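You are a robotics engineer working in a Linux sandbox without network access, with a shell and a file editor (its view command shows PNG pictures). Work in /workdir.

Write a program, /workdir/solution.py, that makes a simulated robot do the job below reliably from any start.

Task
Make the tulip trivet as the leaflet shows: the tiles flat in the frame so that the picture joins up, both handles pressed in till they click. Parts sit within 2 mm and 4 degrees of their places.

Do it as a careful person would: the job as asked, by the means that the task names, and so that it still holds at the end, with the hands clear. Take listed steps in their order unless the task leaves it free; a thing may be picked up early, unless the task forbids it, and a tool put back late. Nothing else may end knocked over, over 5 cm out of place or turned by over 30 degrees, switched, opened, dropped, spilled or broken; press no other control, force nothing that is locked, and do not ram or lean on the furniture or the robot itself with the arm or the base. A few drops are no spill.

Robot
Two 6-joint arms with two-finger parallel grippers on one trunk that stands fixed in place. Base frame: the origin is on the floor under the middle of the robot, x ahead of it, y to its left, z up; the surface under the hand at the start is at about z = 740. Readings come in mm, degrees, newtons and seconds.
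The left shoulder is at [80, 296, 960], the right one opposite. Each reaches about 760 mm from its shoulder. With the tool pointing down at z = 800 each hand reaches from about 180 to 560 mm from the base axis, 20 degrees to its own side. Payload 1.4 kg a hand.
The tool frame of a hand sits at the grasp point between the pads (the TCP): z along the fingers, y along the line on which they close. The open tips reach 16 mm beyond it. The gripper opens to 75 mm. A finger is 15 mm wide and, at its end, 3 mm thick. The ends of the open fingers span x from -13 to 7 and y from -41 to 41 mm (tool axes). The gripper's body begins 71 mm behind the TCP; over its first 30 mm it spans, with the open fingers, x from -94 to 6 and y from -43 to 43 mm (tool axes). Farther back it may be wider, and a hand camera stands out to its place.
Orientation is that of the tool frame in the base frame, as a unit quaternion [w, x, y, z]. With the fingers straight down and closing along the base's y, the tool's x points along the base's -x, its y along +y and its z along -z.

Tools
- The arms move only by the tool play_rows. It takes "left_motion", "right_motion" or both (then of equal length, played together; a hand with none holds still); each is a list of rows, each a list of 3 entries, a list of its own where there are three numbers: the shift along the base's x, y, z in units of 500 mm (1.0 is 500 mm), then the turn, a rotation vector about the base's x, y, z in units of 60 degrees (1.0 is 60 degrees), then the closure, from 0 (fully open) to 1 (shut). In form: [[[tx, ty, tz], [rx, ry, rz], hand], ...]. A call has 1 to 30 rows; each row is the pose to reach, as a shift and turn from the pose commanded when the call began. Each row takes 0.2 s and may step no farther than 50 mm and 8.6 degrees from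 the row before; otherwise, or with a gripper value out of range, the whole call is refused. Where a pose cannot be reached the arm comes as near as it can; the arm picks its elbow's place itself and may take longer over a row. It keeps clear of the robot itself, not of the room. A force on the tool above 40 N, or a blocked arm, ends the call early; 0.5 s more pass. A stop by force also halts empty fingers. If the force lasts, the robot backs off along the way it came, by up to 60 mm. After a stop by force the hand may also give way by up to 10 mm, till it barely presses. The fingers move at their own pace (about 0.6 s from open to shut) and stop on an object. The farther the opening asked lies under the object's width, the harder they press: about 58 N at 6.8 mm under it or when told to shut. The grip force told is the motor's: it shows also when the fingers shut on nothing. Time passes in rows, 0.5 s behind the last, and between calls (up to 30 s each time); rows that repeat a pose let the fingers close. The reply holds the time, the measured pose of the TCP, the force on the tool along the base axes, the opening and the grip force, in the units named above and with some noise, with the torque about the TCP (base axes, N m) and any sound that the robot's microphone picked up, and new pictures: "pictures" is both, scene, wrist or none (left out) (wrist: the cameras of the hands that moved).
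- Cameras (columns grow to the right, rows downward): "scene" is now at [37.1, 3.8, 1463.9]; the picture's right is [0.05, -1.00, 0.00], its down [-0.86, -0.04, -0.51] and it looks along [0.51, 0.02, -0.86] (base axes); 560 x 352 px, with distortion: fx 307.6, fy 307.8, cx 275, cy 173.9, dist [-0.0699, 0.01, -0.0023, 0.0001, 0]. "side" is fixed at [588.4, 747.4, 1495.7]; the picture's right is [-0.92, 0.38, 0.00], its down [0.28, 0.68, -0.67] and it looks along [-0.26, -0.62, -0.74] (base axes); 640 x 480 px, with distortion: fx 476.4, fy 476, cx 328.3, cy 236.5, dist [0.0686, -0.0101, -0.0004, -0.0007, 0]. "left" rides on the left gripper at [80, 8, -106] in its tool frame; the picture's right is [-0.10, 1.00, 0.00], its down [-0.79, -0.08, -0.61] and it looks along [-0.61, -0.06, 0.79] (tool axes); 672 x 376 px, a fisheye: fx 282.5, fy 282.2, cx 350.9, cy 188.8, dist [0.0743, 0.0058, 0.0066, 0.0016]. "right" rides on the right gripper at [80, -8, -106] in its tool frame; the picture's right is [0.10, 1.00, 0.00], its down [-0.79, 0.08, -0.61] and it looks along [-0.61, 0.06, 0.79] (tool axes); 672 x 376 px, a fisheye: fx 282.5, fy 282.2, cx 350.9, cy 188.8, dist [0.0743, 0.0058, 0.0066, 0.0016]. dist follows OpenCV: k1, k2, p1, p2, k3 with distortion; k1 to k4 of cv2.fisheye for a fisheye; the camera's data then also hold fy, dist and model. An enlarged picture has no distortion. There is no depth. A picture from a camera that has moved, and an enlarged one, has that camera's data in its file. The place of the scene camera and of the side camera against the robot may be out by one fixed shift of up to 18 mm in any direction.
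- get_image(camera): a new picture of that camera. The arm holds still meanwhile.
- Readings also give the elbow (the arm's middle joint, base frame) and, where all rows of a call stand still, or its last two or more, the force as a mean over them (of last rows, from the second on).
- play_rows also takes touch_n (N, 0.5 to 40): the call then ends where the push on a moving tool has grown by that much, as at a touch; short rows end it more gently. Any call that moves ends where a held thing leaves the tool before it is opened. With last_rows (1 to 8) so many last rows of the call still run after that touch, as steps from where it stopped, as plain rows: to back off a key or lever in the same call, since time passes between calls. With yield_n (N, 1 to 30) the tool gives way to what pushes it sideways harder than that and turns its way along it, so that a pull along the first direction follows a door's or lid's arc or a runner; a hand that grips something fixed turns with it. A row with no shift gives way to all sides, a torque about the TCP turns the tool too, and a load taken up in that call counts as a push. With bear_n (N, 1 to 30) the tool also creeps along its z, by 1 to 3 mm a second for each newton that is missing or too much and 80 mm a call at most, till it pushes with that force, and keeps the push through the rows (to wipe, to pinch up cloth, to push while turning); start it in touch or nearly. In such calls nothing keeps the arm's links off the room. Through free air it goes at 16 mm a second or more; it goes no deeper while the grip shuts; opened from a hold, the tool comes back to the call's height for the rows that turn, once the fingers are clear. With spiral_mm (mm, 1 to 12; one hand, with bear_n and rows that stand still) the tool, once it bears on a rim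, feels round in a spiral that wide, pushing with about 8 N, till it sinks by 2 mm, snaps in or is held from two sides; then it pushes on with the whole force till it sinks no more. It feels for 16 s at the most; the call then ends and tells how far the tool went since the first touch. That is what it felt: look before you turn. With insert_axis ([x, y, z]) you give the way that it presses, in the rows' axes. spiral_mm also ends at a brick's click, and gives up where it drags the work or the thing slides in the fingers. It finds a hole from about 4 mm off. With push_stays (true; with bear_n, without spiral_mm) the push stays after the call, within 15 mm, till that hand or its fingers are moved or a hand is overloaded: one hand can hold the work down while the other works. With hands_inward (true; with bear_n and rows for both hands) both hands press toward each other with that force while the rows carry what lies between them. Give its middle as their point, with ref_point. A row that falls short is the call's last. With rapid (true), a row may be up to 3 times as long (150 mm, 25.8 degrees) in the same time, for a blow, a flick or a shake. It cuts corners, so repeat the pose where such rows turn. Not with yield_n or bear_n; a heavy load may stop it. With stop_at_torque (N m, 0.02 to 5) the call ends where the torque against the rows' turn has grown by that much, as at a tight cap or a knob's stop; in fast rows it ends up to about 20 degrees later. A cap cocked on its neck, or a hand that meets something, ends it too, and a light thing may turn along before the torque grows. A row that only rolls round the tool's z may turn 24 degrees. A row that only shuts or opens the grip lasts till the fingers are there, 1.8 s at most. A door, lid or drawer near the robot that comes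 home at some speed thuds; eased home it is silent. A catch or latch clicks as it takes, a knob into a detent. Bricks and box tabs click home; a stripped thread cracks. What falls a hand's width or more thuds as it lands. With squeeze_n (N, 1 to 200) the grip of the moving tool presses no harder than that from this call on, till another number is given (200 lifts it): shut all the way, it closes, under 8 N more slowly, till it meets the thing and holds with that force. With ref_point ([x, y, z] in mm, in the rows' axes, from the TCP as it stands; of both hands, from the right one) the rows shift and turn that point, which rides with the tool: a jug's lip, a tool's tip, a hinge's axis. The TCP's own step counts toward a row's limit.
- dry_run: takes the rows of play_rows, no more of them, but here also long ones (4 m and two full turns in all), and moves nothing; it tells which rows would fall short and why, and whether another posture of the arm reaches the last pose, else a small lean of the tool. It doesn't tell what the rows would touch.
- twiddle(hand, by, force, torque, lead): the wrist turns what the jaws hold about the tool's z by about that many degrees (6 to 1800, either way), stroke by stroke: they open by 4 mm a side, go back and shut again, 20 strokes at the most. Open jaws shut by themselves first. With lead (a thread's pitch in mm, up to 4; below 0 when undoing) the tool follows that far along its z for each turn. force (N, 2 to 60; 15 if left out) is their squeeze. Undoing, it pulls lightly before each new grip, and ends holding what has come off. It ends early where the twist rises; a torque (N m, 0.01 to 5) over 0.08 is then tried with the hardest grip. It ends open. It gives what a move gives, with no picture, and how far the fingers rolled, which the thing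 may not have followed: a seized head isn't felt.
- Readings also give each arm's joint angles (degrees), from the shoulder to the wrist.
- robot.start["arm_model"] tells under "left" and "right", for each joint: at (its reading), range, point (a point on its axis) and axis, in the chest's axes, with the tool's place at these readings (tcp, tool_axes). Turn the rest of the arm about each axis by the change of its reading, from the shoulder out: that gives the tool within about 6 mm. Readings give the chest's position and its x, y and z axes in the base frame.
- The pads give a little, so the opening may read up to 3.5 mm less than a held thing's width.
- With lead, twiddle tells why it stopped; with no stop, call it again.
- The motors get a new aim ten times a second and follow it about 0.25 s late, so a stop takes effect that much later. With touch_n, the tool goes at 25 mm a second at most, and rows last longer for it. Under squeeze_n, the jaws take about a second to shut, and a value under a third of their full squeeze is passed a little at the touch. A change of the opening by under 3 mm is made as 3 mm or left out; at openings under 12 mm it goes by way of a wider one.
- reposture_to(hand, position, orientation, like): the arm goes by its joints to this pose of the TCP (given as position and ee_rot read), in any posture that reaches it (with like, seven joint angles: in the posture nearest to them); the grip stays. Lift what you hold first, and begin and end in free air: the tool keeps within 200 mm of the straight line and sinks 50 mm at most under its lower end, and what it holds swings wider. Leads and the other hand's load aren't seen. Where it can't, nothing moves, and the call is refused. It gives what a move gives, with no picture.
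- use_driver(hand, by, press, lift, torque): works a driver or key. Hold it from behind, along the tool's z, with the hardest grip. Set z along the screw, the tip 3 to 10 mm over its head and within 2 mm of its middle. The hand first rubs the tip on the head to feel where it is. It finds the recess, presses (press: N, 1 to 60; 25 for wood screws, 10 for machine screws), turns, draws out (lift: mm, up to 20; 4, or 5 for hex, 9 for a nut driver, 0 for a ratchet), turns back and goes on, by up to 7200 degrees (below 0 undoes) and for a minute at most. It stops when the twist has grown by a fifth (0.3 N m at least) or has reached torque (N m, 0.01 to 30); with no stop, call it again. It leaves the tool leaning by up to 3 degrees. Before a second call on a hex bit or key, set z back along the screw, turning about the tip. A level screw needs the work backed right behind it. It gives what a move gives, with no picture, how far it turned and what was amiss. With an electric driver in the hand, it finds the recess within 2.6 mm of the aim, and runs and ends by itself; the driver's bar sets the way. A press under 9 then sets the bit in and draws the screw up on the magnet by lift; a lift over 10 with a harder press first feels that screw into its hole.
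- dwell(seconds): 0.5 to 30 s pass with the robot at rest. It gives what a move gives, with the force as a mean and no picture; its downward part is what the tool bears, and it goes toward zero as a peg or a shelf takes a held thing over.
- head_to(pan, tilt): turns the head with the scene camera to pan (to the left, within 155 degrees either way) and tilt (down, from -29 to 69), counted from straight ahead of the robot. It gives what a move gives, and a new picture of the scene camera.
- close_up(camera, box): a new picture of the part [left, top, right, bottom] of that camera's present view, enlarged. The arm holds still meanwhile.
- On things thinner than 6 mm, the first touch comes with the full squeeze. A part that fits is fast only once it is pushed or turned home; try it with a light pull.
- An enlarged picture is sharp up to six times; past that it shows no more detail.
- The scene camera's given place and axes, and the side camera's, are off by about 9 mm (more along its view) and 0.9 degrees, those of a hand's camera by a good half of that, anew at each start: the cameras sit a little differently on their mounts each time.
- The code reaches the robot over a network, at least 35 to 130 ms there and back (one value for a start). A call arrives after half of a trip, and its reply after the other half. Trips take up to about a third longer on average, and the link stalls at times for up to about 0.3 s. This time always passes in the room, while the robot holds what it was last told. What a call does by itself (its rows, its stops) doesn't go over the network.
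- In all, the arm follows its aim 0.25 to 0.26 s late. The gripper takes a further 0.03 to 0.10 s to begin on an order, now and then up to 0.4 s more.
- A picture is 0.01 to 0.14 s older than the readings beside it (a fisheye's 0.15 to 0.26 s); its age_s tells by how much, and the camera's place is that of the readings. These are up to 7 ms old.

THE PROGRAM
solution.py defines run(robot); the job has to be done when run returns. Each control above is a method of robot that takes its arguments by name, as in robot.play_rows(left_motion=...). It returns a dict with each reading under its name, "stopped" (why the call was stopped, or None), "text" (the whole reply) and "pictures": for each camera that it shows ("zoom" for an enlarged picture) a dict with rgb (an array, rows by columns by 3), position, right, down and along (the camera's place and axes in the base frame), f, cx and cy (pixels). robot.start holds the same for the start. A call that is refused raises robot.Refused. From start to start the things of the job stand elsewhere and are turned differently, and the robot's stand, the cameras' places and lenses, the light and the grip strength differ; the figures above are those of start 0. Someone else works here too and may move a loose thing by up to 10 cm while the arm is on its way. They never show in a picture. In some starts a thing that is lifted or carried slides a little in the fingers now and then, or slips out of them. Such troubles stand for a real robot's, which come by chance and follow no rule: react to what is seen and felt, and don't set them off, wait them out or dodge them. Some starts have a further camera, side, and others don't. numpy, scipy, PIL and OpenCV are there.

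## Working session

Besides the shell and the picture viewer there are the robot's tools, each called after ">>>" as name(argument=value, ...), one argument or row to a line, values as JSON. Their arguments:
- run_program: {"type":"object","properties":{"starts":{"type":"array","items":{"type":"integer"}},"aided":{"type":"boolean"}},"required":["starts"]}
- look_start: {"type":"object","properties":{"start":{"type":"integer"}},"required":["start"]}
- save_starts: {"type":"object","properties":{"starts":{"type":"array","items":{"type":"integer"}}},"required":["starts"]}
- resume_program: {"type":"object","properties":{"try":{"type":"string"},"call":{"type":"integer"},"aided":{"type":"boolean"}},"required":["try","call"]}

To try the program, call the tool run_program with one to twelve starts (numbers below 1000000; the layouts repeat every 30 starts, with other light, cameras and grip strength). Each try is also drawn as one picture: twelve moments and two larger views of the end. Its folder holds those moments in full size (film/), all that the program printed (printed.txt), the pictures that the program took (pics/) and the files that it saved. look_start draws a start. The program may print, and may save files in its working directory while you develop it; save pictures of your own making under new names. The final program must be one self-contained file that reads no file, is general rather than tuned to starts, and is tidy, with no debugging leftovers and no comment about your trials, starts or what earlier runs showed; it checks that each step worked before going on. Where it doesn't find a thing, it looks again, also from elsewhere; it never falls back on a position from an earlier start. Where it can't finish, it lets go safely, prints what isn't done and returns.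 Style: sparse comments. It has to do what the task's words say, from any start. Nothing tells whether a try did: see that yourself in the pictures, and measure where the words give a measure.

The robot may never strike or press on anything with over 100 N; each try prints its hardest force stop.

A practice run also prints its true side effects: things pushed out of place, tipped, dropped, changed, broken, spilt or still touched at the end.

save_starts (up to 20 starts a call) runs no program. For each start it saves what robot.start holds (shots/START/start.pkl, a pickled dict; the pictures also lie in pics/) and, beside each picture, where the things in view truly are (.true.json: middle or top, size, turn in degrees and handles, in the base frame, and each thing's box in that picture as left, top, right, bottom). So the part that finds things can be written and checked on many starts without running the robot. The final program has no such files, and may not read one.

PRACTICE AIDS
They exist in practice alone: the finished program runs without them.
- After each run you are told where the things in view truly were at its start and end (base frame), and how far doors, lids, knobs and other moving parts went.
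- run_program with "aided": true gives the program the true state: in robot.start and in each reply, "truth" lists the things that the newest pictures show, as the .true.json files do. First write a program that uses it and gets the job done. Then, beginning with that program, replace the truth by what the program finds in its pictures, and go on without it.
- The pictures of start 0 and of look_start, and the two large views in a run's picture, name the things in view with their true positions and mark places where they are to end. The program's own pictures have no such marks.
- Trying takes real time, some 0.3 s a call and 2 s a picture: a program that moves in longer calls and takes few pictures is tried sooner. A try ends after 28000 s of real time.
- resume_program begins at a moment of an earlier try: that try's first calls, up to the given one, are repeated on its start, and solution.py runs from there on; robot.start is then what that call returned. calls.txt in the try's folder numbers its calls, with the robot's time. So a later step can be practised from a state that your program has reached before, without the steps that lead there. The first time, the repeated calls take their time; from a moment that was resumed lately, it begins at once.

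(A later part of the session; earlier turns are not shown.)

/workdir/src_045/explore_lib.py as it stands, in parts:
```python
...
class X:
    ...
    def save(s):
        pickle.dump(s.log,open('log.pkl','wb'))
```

>>> run_program(
  starts=[120,121,122,123,124,125,126,127,128,129],
)

```text
start 120: the program ran to its end; ended at 646 s after 282 calls; force stops 0; side effects: none; picture: runs/046_start120/film.png
truly, at the start (base frame, mm): yellow tulip tile middle [594.0, -252.0, 754.0], turned 151.0 degrees; red tulip tile middle [403.0, 259.0, 758.0], turned 159.0 degrees; purple tulip tile middle [450.0, 463.0, 755.0], turned -138.0 degrees; two-leaf tile middle [432.0, -180.0, 758.0], turned 104.0 degrees; stem tile middle [588.0, -51.0, 754.0], turned -90.0 degrees; one-leaf tile middle [523.0, 285.0, 758.0], turned 0.0 degrees; brass handle middle [444.0, 399.0, 773.0], turned 89.0 degrees; brass handle middle [458.0, -298.0, 756.0], turned -79.0 degrees; trivet frame middle [478.0, 80.0, 760.0], turned -90.0 degrees; kit board middle [478.0, 80.0, 752.0], turned -90.0 degrees
truly, at the end (base frame, mm): yellow tulip tile middle [507.0, 138.0, 767.0], turned -90.0 degrees; red tulip tile middle [507.0, 80.0, 767.0], turned -90.0 degrees; purple tulip tile middle [507.0, 21.0, 767.0], turned -90.0 degrees; two-leaf tile middle [448.0, 139.0, 767.0], turned -90.0 degrees; stem tile middle [449.0, 80.0, 767.0], turned -90.0 degrees; one-leaf tile middle [449.0, 22.0, 767.0], turned -90.0 degrees; brass handle middle [478.0, 191.0, 779.0], turned 90.0 degrees; brass handle middle [478.0, -31.0, 779.0], turned -90.0 degrees
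The trivet is made.

start 121: the program ran to its end; ended at 692 s after 304 calls; force stops 0; side effects: none; picture: runs/046_start121/film.png
truly, at the start (base frame, mm): yellow tulip tile middle [590.0, -303.0, 754.0], turned -80.0 degrees; red tulip tile middle [365.0, 158.0, 754.0], turned 113.0 degrees; purple tulip tile middle [526.0, 313.0, 758.0], turned 54.0 degrees; two-leaf tile middle [416.0, -215.0, 758.0], turned -49.0 degrees; stem tile middle [523.0, -230.0, 758.0], turned 180.0 degrees; one-leaf tile middle [542.0, 194.0, 758.0], turned 125.0 degrees; brass handle middle [431.0, 333.0, 759.0], turned 43.0 degrees; brass handle middle [576.0, -380.0, 754.0], turned -7.0 degrees; trivet frame middle [478.0, -20.0, 760.0], turned -90.0 degrees; kit board middle [478.0, -20.0, 752.0], turned -90.0 degrees
truly, at the end (base frame, mm): yellow tulip tile middle [507.0, 38.0, 767.0], turned -90.0 degrees; red tulip tile middle [507.0, -22.0, 767.0], turned -90.0 degrees; purple tulip tile middle [507.0, -79.0, 767.0], turned -90.0 degrees; two-leaf tile middle [449.0, 37.0, 767.0], turned -90.0 degrees; stem tile middle [449.0, -20.0, 767.0], turned -90.0 degrees; one-leaf tile middle [449.0, -79.0, 767.0], turned -90.0 degrees; brass handle middle [478.0, -132.0, 779.0], turned 89.0 degrees; brass handle middle [478.0, 90.0, 779.0], turned -90.0 degrees
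The trivet is made.

start 122: the program ran to its end; ended at 638 s after 283 calls; force stops 0; side effects: none; picture: runs/046_start122/film.png
truly, at the start (base frame, mm): yellow tulip tile middle [575.0, -340.0, 758.0], turned -63.0 degrees; red tulip tile middle [424.0, 173.0, 758.0], turned 149.0 degrees; purple tulip tile middle [554.0, 282.0, 758.0], turned -115.0 degrees; two-leaf tile middle [475.0, -239.0, 758.0], turned 82.0 degrees; stem tile middle [548.0, -248.0, 758.0], turned 4.0 degrees; one-leaf tile middle [513.0, 158.0, 758.0], turned -25.0 degrees; brass handle middle [411.0, 320.0, 759.0], turned -124.0 degrees; brass handle middle [475.0, -330.0, 759.0], turned 3.0 degrees; trivet frame middle [478.0, -20.0, 760.0], turned -90.0 degrees; kit board middle [478.0, -20.0, 752.0], turned -90.0 degrees; leaflet middle [736.0, 45.0, 873.0], turned -83.0 degrees
truly, at the end (base frame, mm): yellow tulip tile middle [507.0, 38.0, 767.0], turned -90.0 degrees; red tulip tile middle [507.0, -20.0, 767.0], turned -90.0 degrees; purple tulip tile middle [507.0, -79.0, 767.0], turned -90.0 degrees; two-leaf tile middle [449.0, 38.0, 767.0], turned -90.0 degrees; stem tile middle [449.0, -20.0, 767.0], turned -91.0 degrees; one-leaf tile middle [449.0, -79.0, 767.0], turned -90.0 degrees; brass handle middle [478.0, -131.0, 779.0], turned 89.0 degrees; brass handle middle [478.0, 91.0, 779.0], turned -90.0 degrees
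The trivet is made.

start 123: the program ran to its end; ended at 741 s after 331 calls; force stops 0; side effects: none; picture: runs/046_start123/film.png
truly, at the start (base frame, mm): yellow tulip tile middle [572.0, -411.0, 758.0], turned 16.0 degrees; red tulip tile middle [365.0, 114.0, 754.0], turned -102.0 degrees; purple tulip tile middle [585.0, 194.0, 756.0], turned -124.0 degrees; two-leaf tile middle [553.0, -503.0, 755.0], turned -128.0 degrees; stem tile middle [585.0, -297.0, 756.0], turned 101.0 degrees; one-leaf tile middle [523.0, 85.0, 758.0], turned 0.0 degrees; brass handle middle [419.0, 258.0, 753.0], turned 88.0 degrees; brass handle middle [440.0, -470.0, 758.0], turned -175.0 degrees
truly, at the end (base frame, mm): yellow tulip tile middle [507.0, -62.0, 767.0], turned -90.0 degrees; red tulip tile middle [508.0, -119.0, 767.0], turned -90.0 degrees; purple tulip tile middle [507.0, -179.0, 767.0], turned -90.0 degrees; two-leaf tile middle [450.0, -62.0, 767.0], turned -90.0 degrees; stem tile middle [449.0, -120.0, 767.0], turned -90.0 degrees; one-leaf tile middle [449.0, -178.0, 767.0], turned -90.0 degrees; brass handle middle [479.0, -231.0, 779.0], turned 90.0 degrees; brass handle middle [479.0, -9.0, 779.0], turned 90.0 degrees
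Setback: the fingers do not get round the stem
The trivet is made.

start 124: the program ran to its end; ended at 691 s after 303 calls; force stops 0; side effects: none; picture: runs/046_start124/film.png
truly, at the start (base frame, mm): yellow tulip tile middle [547.0, -307.0, 758.0], turned -34.0 degrees; red tulip tile middle [399.0, 227.0, 758.0], turned 107.0 degrees; purple tulip tile middle [362.0, 329.0, 754.0], turned 119.0 degrees; two-leaf tile middle [592.0, -400.0, 753.0], turned -155.0 degrees; stem tile middle [523.0, -230.0, 758.0], turned 180.0 degrees; one-leaf tile middle [557.0, 166.0, 758.0], turned 133.0 degrees; brass handle middle [495.0, 355.0, 754.0], turned 76.0 degrees; brass handle middle [415.0, -270.0, 759.0], turned 10.0 degrees; trivet frame middle [478.0, -20.0, 760.0], turned -90.0 degrees; kit board middle [478.0, -20.0, 752.0], turned -90.0 degrees; leaflet middle [733.0, 72.0, 873.0], turned -94.0 degrees
truly, at the end (base frame, mm): yellow tulip tile middle [507.0, 38.0, 767.0], turned -90.0 degrees; red tulip tile middle [507.0, -20.0, 767.0], turned -89.0 degrees; purple tulip tile middle [507.0, -78.0, 767.0], turned -90.0 degrees; two-leaf tile middle [449.0, 38.0, 767.0], turned -90.0 degrees; stem tile middle [449.0, -20.0, 767.0], turned -90.0 degrees; one-leaf tile middle [449.0, -78.0, 767.0], turned -90.0 degrees; brass handle middle [478.0, -131.0, 779.0], turned 90.0 degrees; brass handle middle [478.0, 91.0, 779.0], turned -90.0 degrees
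The trivet is made.

start 125: the program ran to its end; ended at 602 s after 273 calls; force stops 0; side effects: none; picture: runs/046_start125/film.png
truly, at the start (base frame, mm): yellow tulip tile middle [411.0, -175.0, 758.0], turned -11.0 degrees; red tulip tile middle [475.0, 204.0, 758.0], turned -19.0 degrees; purple tulip tile middle [463.0, 402.0, 758.0], turned 165.0 degrees; two-leaf tile middle [554.0, -357.0, 754.0], turned -66.0 degrees; stem tile middle [565.0, -165.0, 758.0], turned -167.0 degrees; one-leaf tile middle [575.0, 239.0, 758.0], turned -142.0 degrees; brass handle middle [576.0, 367.0, 757.0], turned -178.0 degrees; brass handle middle [496.0, -227.0, 759.0], turned -93.0 degrees; trivet frame middle [478.0, 30.0, 760.0], turned -90.0 degrees; kit board middle [478.0, 30.0, 752.0], turned -90.0 degrees
truly, at the end (base frame, mm): yellow tulip tile middle [507.0, 89.0, 767.0], turned -90.0 degrees; red tulip tile middle [507.0, 31.0, 767.0], turned -89.0 degrees; purple tulip tile middle [507.0, -27.0, 767.0], turned -90.0 degrees; two-leaf tile middle [449.0, 89.0, 767.0], turned -90.0 degrees; stem tile middle [450.0, 31.0, 767.0], turned -90.0 degrees; one-leaf tile middle [449.0, -28.0, 767.0], turned -90.0 degrees; brass handle middle [478.0, -80.0, 779.0], turned 90.0 degrees; brass handle middle [478.0, 142.0, 779.0], turned -90.0 degrees
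The trivet is made.

start 126: the program ran to its end; ended at 631 s after 276 calls; force stops 0; side effects: none; picture: runs/046_start126/film.png
truly, at the start (base frame, mm): yellow tulip tile middle [407.0, -483.0, 758.0], turned -141.0 degrees; red tulip tile middle [468.0, 66.0, 758.0], turned -123.0 degrees; purple tulip tile middle [547.0, 253.0, 757.0], turned -90.0 degrees; two-leaf tile middle [374.0, -328.0, 757.0], turned -137.0 degrees; stem tile middle [523.0, -330.0, 758.0], turned -180.0 degrees; one-leaf tile middle [588.0, 82.0, 755.0], turned -5.0 degrees; brass handle middle [398.0, 94.0, 759.0], turned -25.0 degrees; brass handle middle [537.0, -498.0, 752.0], turned -73.0 degrees; trivet frame middle [478.0, -120.0, 760.0], turned -90.0 degrees; kit board middle [478.0, -120.0, 752.0], turned -90.0 degrees
truly, at the end (base frame, mm): yellow tulip tile middle [507.0, -61.0, 767.0], turned -90.0 degrees; red tulip tile middle [506.0, -119.0, 767.0], turned -90.0 degrees; purple tulip tile middle [507.0, -178.0, 767.0], turned -90.0 degrees; two-leaf tile middle [449.0, -62.0, 767.0], turned -90.0 degrees; stem tile middle [448.0, -120.0, 767.0], turned -90.0 degrees; one-leaf tile middle [449.0, -178.0, 767.0], turned -90.0 degrees; brass handle middle [478.0, -231.0, 779.0], turned 90.0 degrees; brass handle middle [478.0, -9.0, 779.0], turned -90.0 degrees
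The trivet is made.

start 127: the program ran to its end; ended at 772 s after 330 calls; force stops 0; side effects: none; picture: runs/046_start127/film.png
truly, at the start (base frame, mm): yellow tulip tile middle [470.0, -432.0, 758.0], turned 74.0 degrees; red tulip tile middle [428.0, 306.0, 756.0], turned 29.0 degrees; purple tulip tile middle [550.0, 273.0, 758.0], turned 126.0 degrees; two-leaf tile middle [445.0, -306.0, 758.0], turned 142.0 degrees; stem tile middle [577.0, -250.0, 758.0], turned 69.0 degrees; one-leaf tile middle [539.0, 139.0, 758.0], turned 104.0 degrees; brass handle middle [366.0, 8.0, 754.0], turned -179.0 degrees; brass handle middle [370.0, -370.0, 752.0], turned -158.0 degrees; trivet frame middle [478.0, -70.0, 760.0], turned -90.0 degrees; kit board middle [478.0, -70.0, 752.0], turned -90.0 degrees
truly, at the end (base frame, mm): yellow tulip tile middle [508.0, -12.0, 767.0], turned -90.0 degrees; red tulip tile middle [509.0, -71.0, 767.0], turned -90.0 degrees; purple tulip tile middle [509.0, -128.0, 767.0], turned -90.0 degrees; two-leaf tile middle [450.0, -12.0, 767.0], turned -90.0 degrees; stem tile middle [450.0, -70.0, 767.0], turned -89.0 degrees; one-leaf tile middle [450.0, -128.0, 767.0], turned -90.0 degrees; brass handle middle [479.0, -181.0, 779.0], turned 90.0 degrees; brass handle middle [479.0, 41.0, 779.0], turned -90.0 degrees
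The trivet is made.

start 128: the program ran to its end; ended at 682 s after 308 calls; force stops 0; side effects: none; picture: runs/046_start128/film.png
truly, at the start (base frame, mm): yellow tulip tile middle [554.0, -395.0, 756.0], turned 3.0 degrees; red tulip tile middle [362.0, 156.0, 753.0], turned -80.0 degrees; purple tulip tile middle [499.0, 344.0, 758.0], turned -95.0 degrees; two-leaf tile middle [403.0, -217.0, 758.0], turned -24.0 degrees; stem tile middle [519.0, -197.0, 758.0], turned 33.0 degrees; one-leaf tile middle [577.0, 155.0, 758.0], turned 19.0 degrees; brass handle middle [410.0, 239.0, 759.0], turned 85.0 degrees; brass handle middle [466.0, -321.0, 759.0], turned -19.0 degrees; trivet frame middle [478.0, -20.0, 760.0], turned -90.0 degrees; kit board middle [478.0, -20.0, 752.0], turned -90.0 degrees; leaflet middle [736.0, -155.0, 873.0], turned -84.0 degrees
truly, at the end (base frame, mm): yellow tulip tile middle [507.0, 38.0, 767.0], turned -91.0 degrees; red tulip tile middle [507.0, -21.0, 767.0], turned -90.0 degrees; purple tulip tile middle [506.0, -78.0, 767.0], turned -90.0 degrees; two-leaf tile middle [448.0, 38.0, 767.0], turned -90.0 degrees; stem tile middle [448.0, -20.0, 767.0], turned -90.0 degrees; one-leaf tile middle [449.0, -79.0, 767.0], turned -90.0 degrees; brass handle middle [477.0, -131.0, 779.0], turned 89.0 degrees; brass handle middle [478.0, 91.0, 779.0], turned -90.0 degrees
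The trivet is made.

start 129: the program ran to its end; ended at 751 s after 328 calls; force stops 0; side effects: none; picture: runs/046_start129/film.png
truly, at the start (base frame, mm): yellow tulip tile middle [532.0, -400.0, 758.0], turned -124.0 degrees; red tulip tile middle [413.0, 283.0, 758.0], turned -4.0 degrees; purple tulip tile middle [408.0, 109.0, 758.0], turned 68.0 degrees; two-leaf tile middle [391.0, -284.0, 758.0], turned -149.0 degrees; stem tile middle [540.0, -295.0, 758.0], turned 171.0 degrees; one-leaf tile middle [537.0, 141.0, 758.0], turned -10.0 degrees; brass handle middle [442.0, 192.0, 759.0], turned -93.0 degrees; brass handle middle [418.0, -417.0, 759.0], turned 31.0 degrees; trivet frame middle [478.0, -70.0, 760.0], turned -90.0 degrees; kit board middle [478.0, -70.0, 752.0], turned -90.0 degrees
truly, at the end (base frame, mm): yellow tulip tile middle [508.0, -12.0, 767.0], turned -90.0 degrees; red tulip tile middle [509.0, -69.0, 767.0], turned -90.0 degrees; purple tulip tile middle [509.0, -128.0, 767.0], turned -90.0 degrees; two-leaf tile middle [450.0, -12.0, 767.0], turned -90.0 degrees; stem tile middle [450.0, -70.0, 767.0], turned -90.0 degrees; one-leaf tile middle [450.0, -128.0, 767.0], turned -90.0 degrees; brass handle middle [479.0, -181.0, 779.0], turned 90.0 degrees; brass handle middle [479.0, 41.0, 779.0], turned -90.0 degrees
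The trivet is made.
```

>>> run_program(
  starts=[130,131,132,133,134,135,136,137,138,139],
)

```text
start 130: the program ran to its end; ended at 770 s after 357 calls; force stops 0; side effects: none; picture: runs/047_start130/film.png
truly, at the start (base frame, mm): yellow tulip tile middle [619.0, -298.0, 758.0], turned -169.0 degrees; red tulip tile middle [425.0, 234.0, 757.0], turned 15.0 degrees; purple tulip tile middle [424.0, 406.0, 756.0], turned 154.0 degrees; two-leaf tile middle [432.0, -182.0, 758.0], turned -27.0 degrees; stem tile middle [624.0, -162.0, 758.0], turned -151.0 degrees; one-leaf tile middle [566.0, 217.0, 758.0], turned 21.0 degrees; brass handle middle [548.0, 359.0, 759.0], turned 54.0 degrees; brass handle middle [512.0, -331.0, 755.0], turned -154.0 degrees; trivet frame middle [528.0, 30.0, 760.0], turned -90.0 degrees; kit board middle [528.0, 30.0, 752.0], turned -90.0 degrees
truly, at the end (base frame, mm): yellow tulip tile middle [558.0, 88.0, 767.0], turned -90.0 degrees; red tulip tile middle [557.0, 29.0, 767.0], turned -90.0 degrees; purple tulip tile middle [557.0, -28.0, 767.0], turned -90.0 degrees; two-leaf tile middle [500.0, 88.0, 767.0], turned -90.0 degrees; stem tile middle [499.0, 30.0, 767.0], turned -90.0 degrees; one-leaf tile middle [499.0, -28.0, 767.0], turned -90.0 degrees; brass handle middle [528.0, -81.0, 779.0], turned 90.0 degrees; brass handle middle [529.0, 141.0, 779.0], turned -90.0 degrees
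Setback: the one-leaf slipped out
Setback: the first handle slipped out
Setback: the first handle slipped out
Setback: the second handle slipped out
The trivet is made.

start 131: the program ran to its end; ended at 737 s after 331 calls; force stops 0; side effects: none; picture: runs/047_start131/film.png
truly, at the start (base frame, mm): yellow tulip tile middle [371.0, -436.0, 756.0], turned -133.0 degrees; red tulip tile middle [439.0, 166.0, 758.0], turned 28.0 degrees; purple tulip tile middle [545.0, 290.0, 758.0], turned 2.0 degrees; two-leaf tile middle [430.0, -308.0, 758.0], turned 44.0 degrees; stem tile middle [571.0, -247.0, 758.0], turned 174.0 degrees; one-leaf tile middle [523.0, 135.0, 758.0], turned 0.0 degrees; brass handle middle [383.0, 278.0, 752.0], turned 143.0 degrees; brass handle middle [469.0, -446.0, 753.0], turned -90.0 degrees; trivet frame middle [478.0, -70.0, 760.0], turned -90.0 degrees; kit board middle [478.0, -70.0, 752.0], turned -90.0 degrees; leaflet middle [737.0, 26.0, 873.0], turned -87.0 degrees
truly, at the end (base frame, mm): yellow tulip tile middle [507.0, -12.0, 767.0], turned -90.0 degrees; red tulip tile middle [507.0, -70.0, 767.0], turned -90.0 degrees; purple tulip tile middle [507.0, -128.0, 767.0], turned -90.0 degrees; two-leaf tile middle [449.0, -12.0, 767.0], turned -90.0 degrees; stem tile middle [449.0, -70.0, 767.0], turned -90.0 degrees; one-leaf tile middle [449.0, -128.0, 767.0], turned -90.0 degrees; brass handle middle [478.0, -181.0, 779.0], turned 90.0 degrees; brass handle middle [478.0, 41.0, 779.0], turned -90.0 degrees
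Setback: the red tulip slipped out
Setback: the purple tulip slipped out
The trivet is made.

start 132: the program ran to its end; ended at 704 s after 305 calls; force stops 0; side effects: none; picture: runs/047_start132/film.png
truly, at the start (base frame, mm): yellow tulip tile middle [480.0, -403.0, 754.0], turned 158.0 degrees; red tulip tile middle [434.0, 232.0, 758.0], turned -123.0 degrees; purple tulip tile middle [479.0, 363.0, 755.0], turned 58.0 degrees; two-leaf tile middle [379.0, -257.0, 758.0], turned 78.0 degrees; stem tile middle [523.0, -230.0, 758.0], turned 180.0 degrees; one-leaf tile middle [543.0, 171.0, 758.0], turned -162.0 degrees; brass handle middle [589.0, 339.0, 753.0], turned 36.0 degrees; brass handle middle [580.0, -393.0, 749.0], turned -27.0 degrees; trivet frame middle [478.0, -20.0, 760.0], turned -90.0 degrees; kit board middle [478.0, -20.0, 752.0], turned -90.0 degrees
truly, at the end (base frame, mm): yellow tulip tile middle [507.0, 38.0, 767.0], turned -90.0 degrees; red tulip tile middle [507.0, -20.0, 767.0], turned -90.0 degrees; purple tulip tile middle [507.0, -78.0, 767.0], turned -90.0 degrees; two-leaf tile middle [448.0, 38.0, 767.0], turned -90.0 degrees; stem tile middle [449.0, -19.0, 767.0], turned -90.0 degrees; one-leaf tile middle [449.0, -79.0, 767.0], turned -90.0 degrees; brass handle middle [478.0, -131.0, 779.0], turned 90.0 degrees; brass handle middle [478.0, 91.0, 779.0], turned -90.0 degrees
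Setback: the stem is not where it was
The trivet is made.

start 133: the program ran to its end; ended at 754 s after 328 calls; force stops 0; side effects: none; picture: runs/047_start133/film.png
truly, at the start (base frame, mm): yellow tulip tile middle [565.0, -269.0, 758.0], turned -49.0 degrees; red tulip tile middle [447.0, 264.0, 758.0], turned 149.0 degrees; purple tulip tile middle [617.0, 358.0, 758.0], turned 55.0 degrees; two-leaf tile middle [433.0, -196.0, 758.0], turned -122.0 degrees; stem tile middle [579.0, -149.0, 758.0], turned 90.0 degrees; one-leaf tile middle [573.0, 235.0, 758.0], turned 0.0 degrees; brass handle middle [534.0, 410.0, 753.0], turned 97.0 degrees; brass handle middle [460.0, -342.0, 754.0], turned -71.0 degrees
truly, at the end (base frame, mm): yellow tulip tile middle [558.0, 88.0, 767.0], turned -91.0 degrees; red tulip tile middle [558.0, 30.0, 767.0], turned -90.0 degrees; purple tulip tile middle [559.0, -28.0, 767.0], turned -90.0 degrees; two-leaf tile middle [500.0, 89.0, 767.0], turned -90.0 degrees; stem tile middle [500.0, 30.0, 767.0], turned -90.0 degrees; one-leaf tile middle [500.0, -28.0, 767.0], turned -90.0 degrees; brass handle middle [529.0, -81.0, 779.0], turned 90.0 degrees; brass handle middle [529.0, 141.0, 779.0], turned -90.0 degrees
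The trivet is made.

start 134: the program ran to its end; ended at 690 s after 303 calls; force stops 0; side effects: none; picture: runs/047_start134/film.png
truly, at the start (base frame, mm): yellow tulip tile middle [594.0, -428.0, 754.0], turned 60.0 degrees; red tulip tile middle [369.0, 132.0, 755.0], turned 176.0 degrees; purple tulip tile middle [385.0, 239.0, 758.0], turned -45.0 degrees; two-leaf tile middle [390.0, -364.0, 758.0], turned -178.0 degrees; stem tile middle [523.0, -330.0, 758.0], turned 180.0 degrees; one-leaf tile middle [523.0, 85.0, 758.0], turned 0.0 degrees; brass handle middle [559.0, 187.0, 758.0], turned 86.0 degrees; brass handle middle [419.0, -459.0, 759.0], turned 87.0 degrees; trivet frame middle [478.0, -120.0, 760.0], turned -90.0 degrees; kit board middle [478.0, -120.0, 752.0], turned -90.0 degrees; leaflet middle [722.0, -116.0, 873.0], turned -84.0 degrees
truly, at the end (base frame, mm): yellow tulip tile middle [506.0, -62.0, 767.0], turned -90.0 degrees; red tulip tile middle [507.0, -120.0, 767.0], turned -90.0 degrees; purple tulip tile middle [507.0, -178.0, 767.0], turned -90.0 degrees; two-leaf tile middle [448.0, -62.0, 767.0], turned -90.0 degrees; stem tile middle [449.0, -119.0, 767.0], turned -90.0 degrees; one-leaf tile middle [448.0, -178.0, 767.0], turned -90.0 degrees; brass handle middle [478.0, -231.0, 779.0], turned 90.0 degrees; brass handle middle [477.0, -9.0, 779.0], turned 90.0 degrees
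The trivet is made.

start 135: the program ran to its end; ended at 861 s after 365 calls; force stops 0; side effects: none; picture: runs/047_start135/film.png
truly, at the start (base frame, mm): yellow tulip tile middle [529.0, -242.0, 758.0], turned 127.0 degrees; red tulip tile middle [443.0, 319.0, 758.0], turned 33.0 degrees; purple tulip tile middle [534.0, 375.0, 758.0], turned -180.0 degrees; two-leaf tile middle [401.0, -107.0, 758.0], turned 87.0 degrees; stem tile middle [573.0, -148.0, 758.0], turned 178.0 degrees; one-leaf tile middle [564.0, 298.0, 758.0], turned 173.0 degrees; brass handle middle [516.0, 445.0, 759.0], turned -121.0 degrees; brass handle middle [498.0, -76.0, 759.0], turned -99.0 degrees; trivet frame middle [478.0, 80.0, 760.0], turned -90.0 degrees; kit board middle [478.0, 80.0, 752.0], turned -90.0 degrees
truly, at the end (base frame, mm): yellow tulip tile middle [508.0, 138.0, 767.0], turned -90.0 degrees; red tulip tile middle [507.0, 80.0, 767.0], turned -90.0 degrees; purple tulip tile middle [507.0, 22.0, 767.0], turned -90.0 degrees; two-leaf tile middle [450.0, 139.0, 767.0], turned -90.0 degrees; stem tile middle [450.0, 81.0, 767.0], turned -90.0 degrees; one-leaf tile middle [449.0, 22.0, 767.0], turned -90.0 degrees; brass handle middle [478.0, -30.0, 779.0], turned 90.0 degrees; brass handle middle [479.0, 192.0, 779.0], turned -90.0 degrees
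Setback: the yellow tulip slipped out
Setback: the yellow tulip slipped out
Setback: the stem slipped out
Setback: the two-leaf slipped out
The trivet is made.

start 136: the program ran to its end; ended at 768 s after 324 calls; force stops 0; side effects: none; picture: runs/047_start136/film.png
truly, at the start (base frame, mm): yellow tulip tile middle [506.0, -347.0, 758.0], turned -44.0 degrees; red tulip tile middle [412.0, 208.0, 758.0], turned -2.0 degrees; purple tulip tile middle [545.0, 349.0, 758.0], turned 151.0 degrees; two-leaf tile middle [433.0, -230.0, 758.0], turned -90.0 degrees; stem tile middle [537.0, -208.0, 758.0], turned -55.0 degrees; one-leaf tile middle [568.0, 196.0, 758.0], turned -72.0 degrees; brass handle middle [443.0, 346.0, 755.0], turned 132.0 degrees; brass handle middle [373.0, -338.0, 753.0], turned 165.0 degrees; trivet frame middle [478.0, -20.0, 760.0], turned -90.0 degrees; kit board middle [478.0, -20.0, 752.0], turned -90.0 degrees; leaflet middle [728.0, -82.0, 873.0], turned -91.0 degrees
truly, at the end (base frame, mm): yellow tulip tile middle [507.0, 39.0, 767.0], turned -90.0 degrees; red tulip tile middle [507.0, -20.0, 767.0], turned -89.0 degrees; purple tulip tile middle [508.0, -77.0, 767.0], turned -90.0 degrees; two-leaf tile middle [448.0, 38.0, 767.0], turned -90.0 degrees; stem tile middle [448.0, -20.0, 767.0], turned -90.0 degrees; one-leaf tile middle [449.0, -78.0, 767.0], turned -90.0 degrees; brass handle middle [478.0, -131.0, 779.0], turned 90.0 degrees; brass handle middle [477.0, 91.0, 779.0], turned -89.0 degrees
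The trivet is made.

start 137: the program ran to its end; ended at 710 s after 319 calls; force stops 0; side effects: none; picture: runs/047_start137/film.png
truly, at the start (base frame, mm): yellow tulip tile middle [385.0, -375.0, 758.0], turned -134.0 degrees; red tulip tile middle [387.0, 236.0, 758.0], turned -93.0 degrees; purple tulip tile middle [518.0, 265.0, 758.0], turned -38.0 degrees; two-leaf tile middle [518.0, -401.0, 755.0], turned -112.0 degrees; stem tile middle [547.0, -237.0, 758.0], turned -68.0 degrees; one-leaf tile middle [566.0, 166.0, 758.0], turned -151.0 degrees; brass handle middle [448.0, 340.0, 759.0], turned 90.0 degrees; brass handle middle [481.0, -238.0, 759.0], turned -14.0 degrees
truly, at the end (base frame, mm): yellow tulip tile middle [508.0, 38.0, 767.0], turned -89.0 degrees; red tulip tile middle [507.0, -20.0, 767.0], turned -90.0 degrees; purple tulip tile middle [509.0, -78.0, 767.0], turned -90.0 degrees; two-leaf tile middle [450.0, 38.0, 767.0], turned -90.0 degrees; stem tile middle [450.0, -20.0, 767.0], turned -90.0 degrees; one-leaf tile middle [450.0, -78.0, 767.0], turned -90.0 degrees; brass handle middle [479.0, -131.0, 779.0], turned 90.0 degrees; brass handle middle [479.0, 91.0, 779.0], turned -89.0 degrees
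Setback: the purple tulip slipped out
Setback: the purple tulip slipped out
Setback: the one-leaf slipped out
The trivet is made.

start 138: the program ran to its end; ended at 613 s after 273 calls; force stops 0; side effects: none; picture: runs/047_start138/film.png
truly, at the start (base frame, mm): yellow tulip tile middle [516.0, -397.0, 756.0], turned -113.0 degrees; red tulip tile middle [385.0, 193.0, 758.0], turned 113.0 degrees; purple tulip tile middle [593.0, 331.0, 753.0], turned -82.0 degrees; two-leaf tile middle [387.0, -208.0, 758.0], turned 99.0 degrees; stem tile middle [523.0, -230.0, 758.0], turned -180.0 degrees; one-leaf tile middle [517.0, 196.0, 758.0], turned -79.0 degrees; brass handle middle [492.0, 343.0, 758.0], turned -138.0 degrees; brass handle middle [489.0, -306.0, 759.0], turned 5.0 degrees; trivet frame middle [478.0, -20.0, 760.0], turned -90.0 degrees; kit board middle [478.0, -20.0, 752.0], turned -90.0 degrees
truly, at the end (base frame, mm): yellow tulip tile middle [507.0, 38.0, 767.0], turned -90.0 degrees; red tulip tile middle [507.0, -19.0, 767.0], turned -90.0 degrees; purple tulip tile middle [508.0, -79.0, 767.0], turned -90.0 degrees; two-leaf tile middle [448.0, 38.0, 767.0], turned -90.0 degrees; stem tile middle [449.0, -20.0, 767.0], turned -90.0 degrees; one-leaf tile middle [449.0, -78.0, 767.0], turned -90.0 degrees; brass handle middle [478.0, -131.0, 779.0], turned 90.0 degrees; brass handle middle [478.0, 91.0, 779.0], turned -90.0 degrees
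The trivet is made.

start 139: the program ran to its end; ended at 630 s after 287 calls; force stops 0; side effects: none; picture: runs/047_start139/film.png
truly, at the start (base frame, mm): yellow tulip tile middle [570.0, -315.0, 758.0], turned 175.0 degrees; red tulip tile middle [406.0, 268.0, 758.0], turned -62.0 degrees; purple tulip tile middle [557.0, 392.0, 758.0], turned -121.0 degrees; two-leaf tile middle [403.0, -225.0, 758.0], turned -137.0 degrees; stem tile middle [548.0, -183.0, 758.0], turned 159.0 degrees; one-leaf tile middle [524.0, 247.0, 758.0], turned -82.0 degrees; brass handle middle [382.0, 365.0, 755.0], turned -143.0 degrees; brass handle middle [366.0, -111.0, 753.0], turned -170.0 degrees; trivet frame middle [478.0, 30.0, 760.0], turned -90.0 degrees; kit board middle [478.0, 30.0, 752.0], turned -90.0 degrees
truly, at the end (base frame, mm): yellow tulip tile middle [508.0, 89.0, 767.0], turned -90.0 degrees; red tulip tile middle [509.0, 30.0, 767.0], turned -90.0 degrees; purple tulip tile middle [508.0, -28.0, 767.0], turned -90.0 degrees; two-leaf tile middle [449.0, 88.0, 767.0], turned -90.0 degrees; stem tile middle [450.0, 31.0, 767.0], turned -90.0 degrees; one-leaf tile middle [449.0, -29.0, 767.0], turned -90.0 degrees; brass handle middle [479.0, 141.0, 779.0], turned -90.0 degrees; brass handle middle [479.0, -81.0, 779.0], turned 90.0 degrees
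The trivet is made.
```

View /workdir/runs/047_start130/film.png

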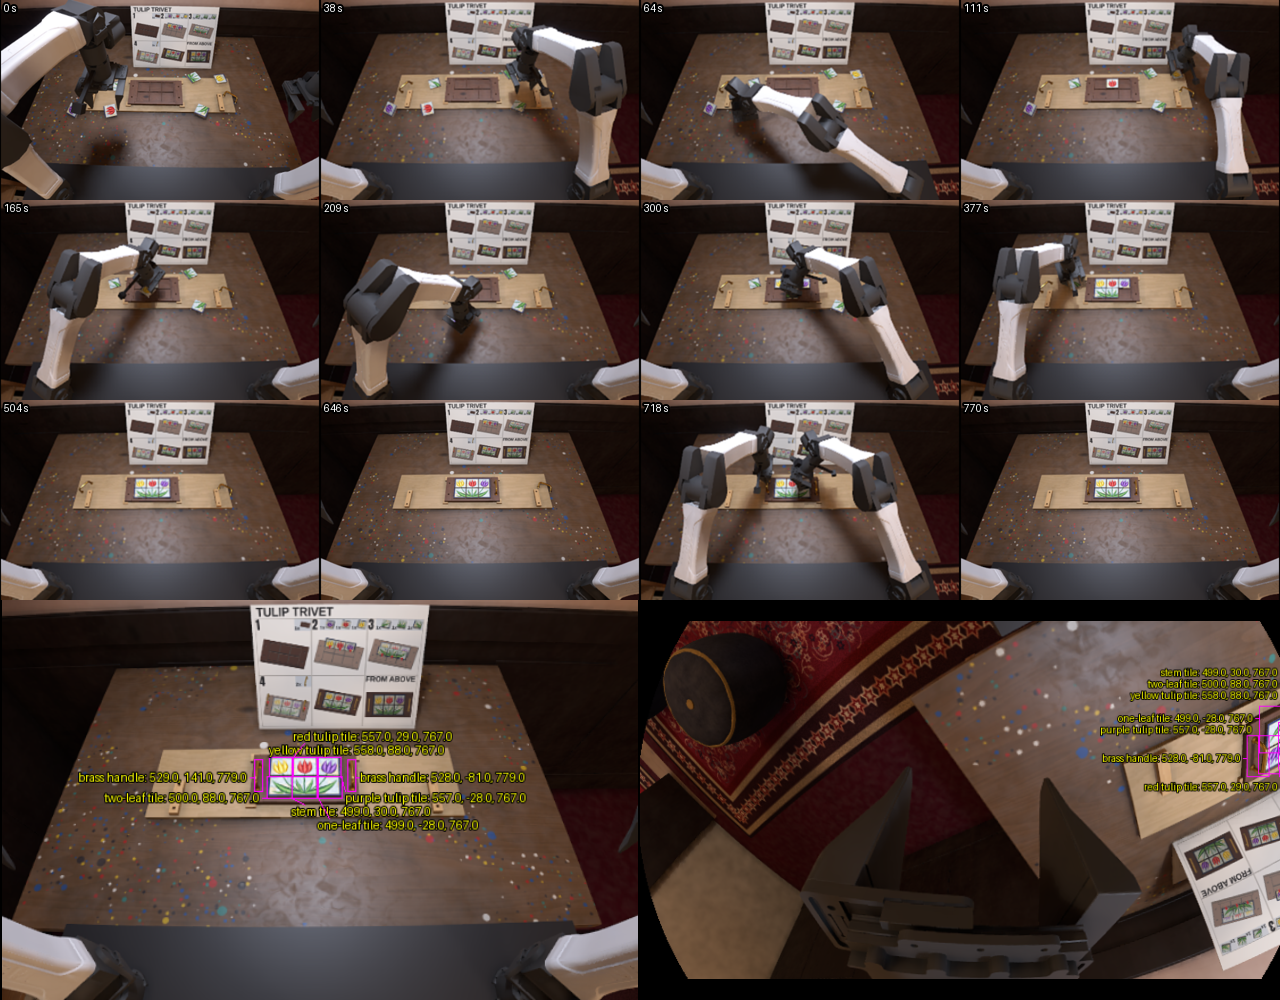

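```bash
cd /workdir && python3 - <<'E'
from PIL import Image, ImageDraw
import glob
ims=[]
for s in range(130,140):
    f=sorted(glob.glob(f'runs/047_start{s}/film/*'))
    if s==130: print(f)
    im=Image.open(f'runs/047_start{s}/film.png').convert('RGB')
    w,h=im.size
    c=im.crop((960,400,1280,600)).resize((480,300),Image.LANCZOS)
    ImageDraw.Draw(c).text((440,4),str(s),fill=(255,255,0))
    ims.append(c)
S=Image.new('RGB',(480*3,300*4))
for i,c in enumerate(ims): S.paste(c,((i%3)*480,(i//3)*300))
S.save('ends_047.png')
E
grep -n -i "click" solution.py | head -20; cmp solution.py final_045.py && echo same
```

```text
['runs/047_start130/film/00_0s.png', 'runs/047_start130/film/01_38s.png', 'runs/047_start130/film/02_64s.png', 'runs/047_start130/film/03_111s.png', 'runs/047_start130/film/04_165s.png', 'runs/047_start130/film/05_209s.png', 'runs/047_start130/film/06_300s.png', 'runs/047_start130/film/07_377s.png', 'runs/047_start130/film/08_504s.png', 'runs/047_start130/film/09_646s.png', 'runs/047_start130/film/10_718s.png', 'runs/047_start130/film/11_770s.png']
2224:        """Pushes harder and harder till the click is heard, and lets go.
2234:                if 'snap' in self.heard or 'click' in self.heard:
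2237:            if 'snap' in self.heard or 'click' in self.heard:
same
```

View /workdir/ends_047.png

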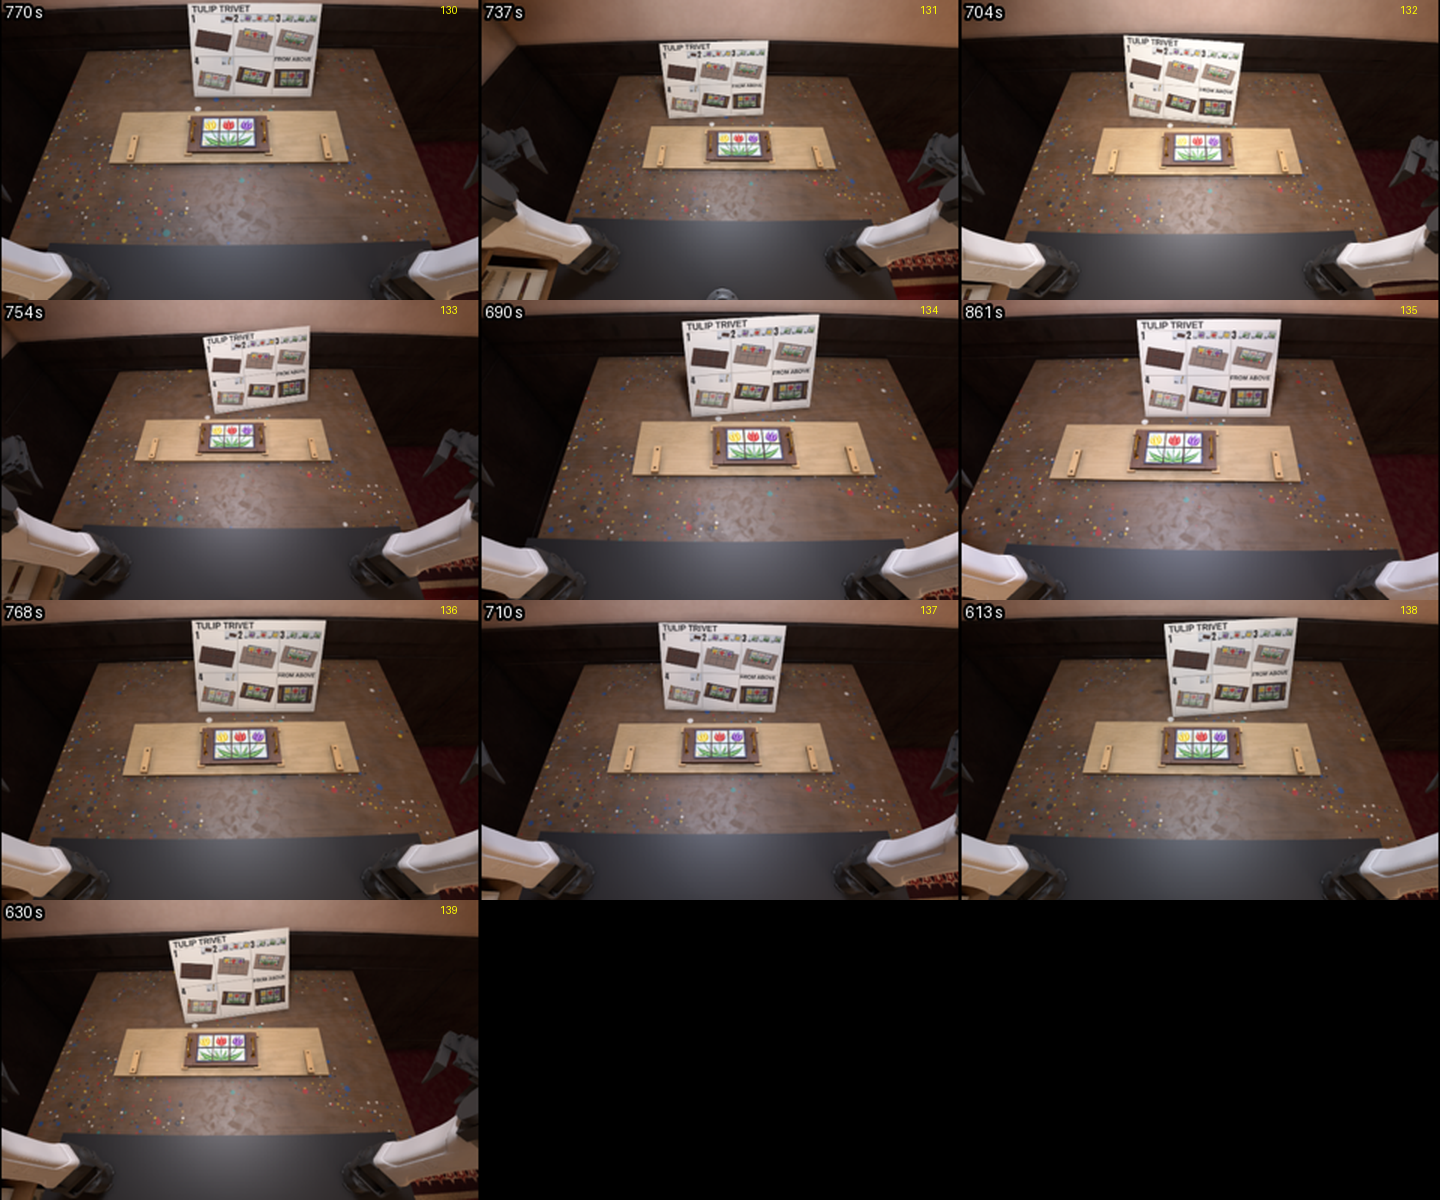

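```bash
cd /workdir && for r in 045 046 047; do for d in runs/${r}_start*; do grep -H "Setback" $d/printed.txt; done; done | sed 's#runs/##; s#/printed.txt##'; echo; grep -l "trivet is made" runs/04[567]_start*/printed.txt | wc -l; sed -n 2215,2329p solution.py
```

```text
045_start51:Setback: the second handle is not where it was
045_start52:Setback: the fingers missed the first handle
045_start52:Setback: the fingers missed the first handle
045_start52:Setback: the first handle does not hold still
045_start54:Setback: the one-leaf slipped out
045_start56:Setback: the yellow tulip is not where it was
046_start123:Setback: the fingers do not get round the stem
047_start130:Setback: the one-leaf slipped out
047_start130:Setback: the first handle slipped out
047_start130:Setback: the first handle slipped out
047_start130:Setback: the second handle slipped out
047_start131:Setback: the red tulip slipped out
047_start131:Setback: the purple tulip slipped out
047_start132:Setback: the stem is not where it was
047_start135:Setback: the yellow tulip slipped out
047_start135:Setback: the yellow tulip slipped out
047_start135:Setback: the stem slipped out
047_start135:Setback: the two-leaf slipped out
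047_start137:Setback: the purple tulip slipped out
047_start137:Setback: the purple tulip slipped out
047_start137:Setback: the one-leaf slipped out

30
            self.reach(arm, hover @ inv(arm.hold), (0.8, 2.0), 6)
        if not (arm.sees_kit or watcher.sees_kit):
            raise Setback('the frame is not where it was')
        self.glide(arm, shifted(seat, 2 * UP) @ inv(arm.hold), 0.1)
        self.play({arm: line(arm.command, arm.bearing(arm.read, -8 * UP), 0.15)})
        T = self.sight(watcher, name, also=arm)
        return holes_under(T) is not None

    def press(self, arm, seat, forces=PRESS_FORCES):
        """Pushes harder and harder till the click is heard, and lets go.

        From about 30 N on the arm counts as blocked and lets up, so the firmer pushes are short ones.
        """
        name, easy, self.heard = arm.load, arm.read, ''
        try:
            for force in forces:
                push = arm.bearing(arm.read, -force * UP)
                with suppress(Stop):
                    self.play({arm: line(arm.command, push, 0.2) if force < 30 else [push] * 2})
                if 'snap' in self.heard or 'click' in self.heard:
                    break
        finally:
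            if 'snap' in self.heard or 'click' in self.heard:
                self.done.add(name)
            arm.load, self.parts[name] = None, seat
        self.play({arm: line(arm.command, easy, 0.4)})
        self.let_go(arm, TUBE_OPENING)
        self.park(self.other(arm))

    def place(self, name, may_nudge):
        if may_nudge and name in TILES and self.nudge(name) or name in self.done:
            return
        plan = self.pick(name)
        if name in self.done:
            return
        if plan is None and name not in self.seen:
            self.peek(name)
        elif plan is None:
            self.make_room(name)
        elif plan.rest is not None:
            self.put_down(plan.arm, plan.rest)
        elif name in TILES:
            self.seat_tile(plan.arm)
        else:
            self.seat_handle(plan.arm)

    def recover(self):
        """Draws empty hands away, and lays what is held on the table."""
        for arm in self.arms:
            if arm.load in HANDLES and holes_under(self.parts[arm.load]) is not None:
                arm.load = None
        for arm in self.arms:
            if not arm.load and not arm.parked:
                self.grip(arm, min(arm.opening + 9, 75))
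                self.glide(arm, backed(arm.pose, 45))
        self.park(*(arm for arm in self.arms if not arm.load))
        for arm in self.arms:
            if arm.load:
                self.lift(arm, 15)
                name, maps = arm.load, relief(self.parts, arm.load, *SPREADS)
                R = np.eye(3) if name in TILES else self.parts[name][:3, :3]
                rests = [(0.0, T @ pose(R, -R @ middle_of(name, np.eye(4)))) for T in free_rests(arm, maps)]
                rest = plan_rest(name, [Plan(0.0, arm, inv(arm.hold), 0, None)], rests, maps, arm.opening + 10).rest
                if rest is None:
                    self.glide(arm, shifted(arm.pose, (2 - clearance(maps[2], self.parts[name], skin_of(name))) * UP))
                    self.let_go(arm, min(arm.opening + 9, 75))
                else:
                    self.put_down(arm, rest)

    def work(self):
        """Looks round and places what is not done yet; tells whether all was found in place.

        Tiles go before handles; among them, one that is hidden or gives trouble waits for the others.
        """
        self.survey()
        todo = [name for name in ORDER if name not in self.done]
        for name in sorted(todo, key=lambda n: (n in HANDLES, n not in self.parts, self.troubles[n] // 3)):
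            self.at = name
            for arm in self.arms:
                self.calibrate(arm)
            if name not in self.parts:
                raise Setback('the %s is not in sight' % name)
            for attempt in range(8):
                if name not in self.done:
                    self.place(name, attempt % 4 < 3)
            if name not in self.done:
                raise Setback('the %s does not go in' % name)
        self.park(*self.arms)
        return not self.touched

    def run(self):
        troubled = False
        for _ in range(SETBACKS):
            try:
                if troubled:
                    self.recover()
                troubled = False
                if self.work():
                    return print('The trivet is made.')
            except (Setback, self.robot.Refused, np.linalg.LinAlgError) as trouble:
                print('Setback:', trouble)
                troubled = True
                self.troubles[self.at] += 1
                for arm in self.arms:
                    arm.mishaps += [] if arm.parked else [arm.q]
        try:
            self.recover()
            self.park(*self.arms)
        except (Setback, self.robot.Refused) as trouble:
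            print('Setback:', trouble)
        print('Not done:', ', '.join(name for name in ORDER if name not in self.done) or 'the last check')


def run(robot):
    Job(robot).run()
```

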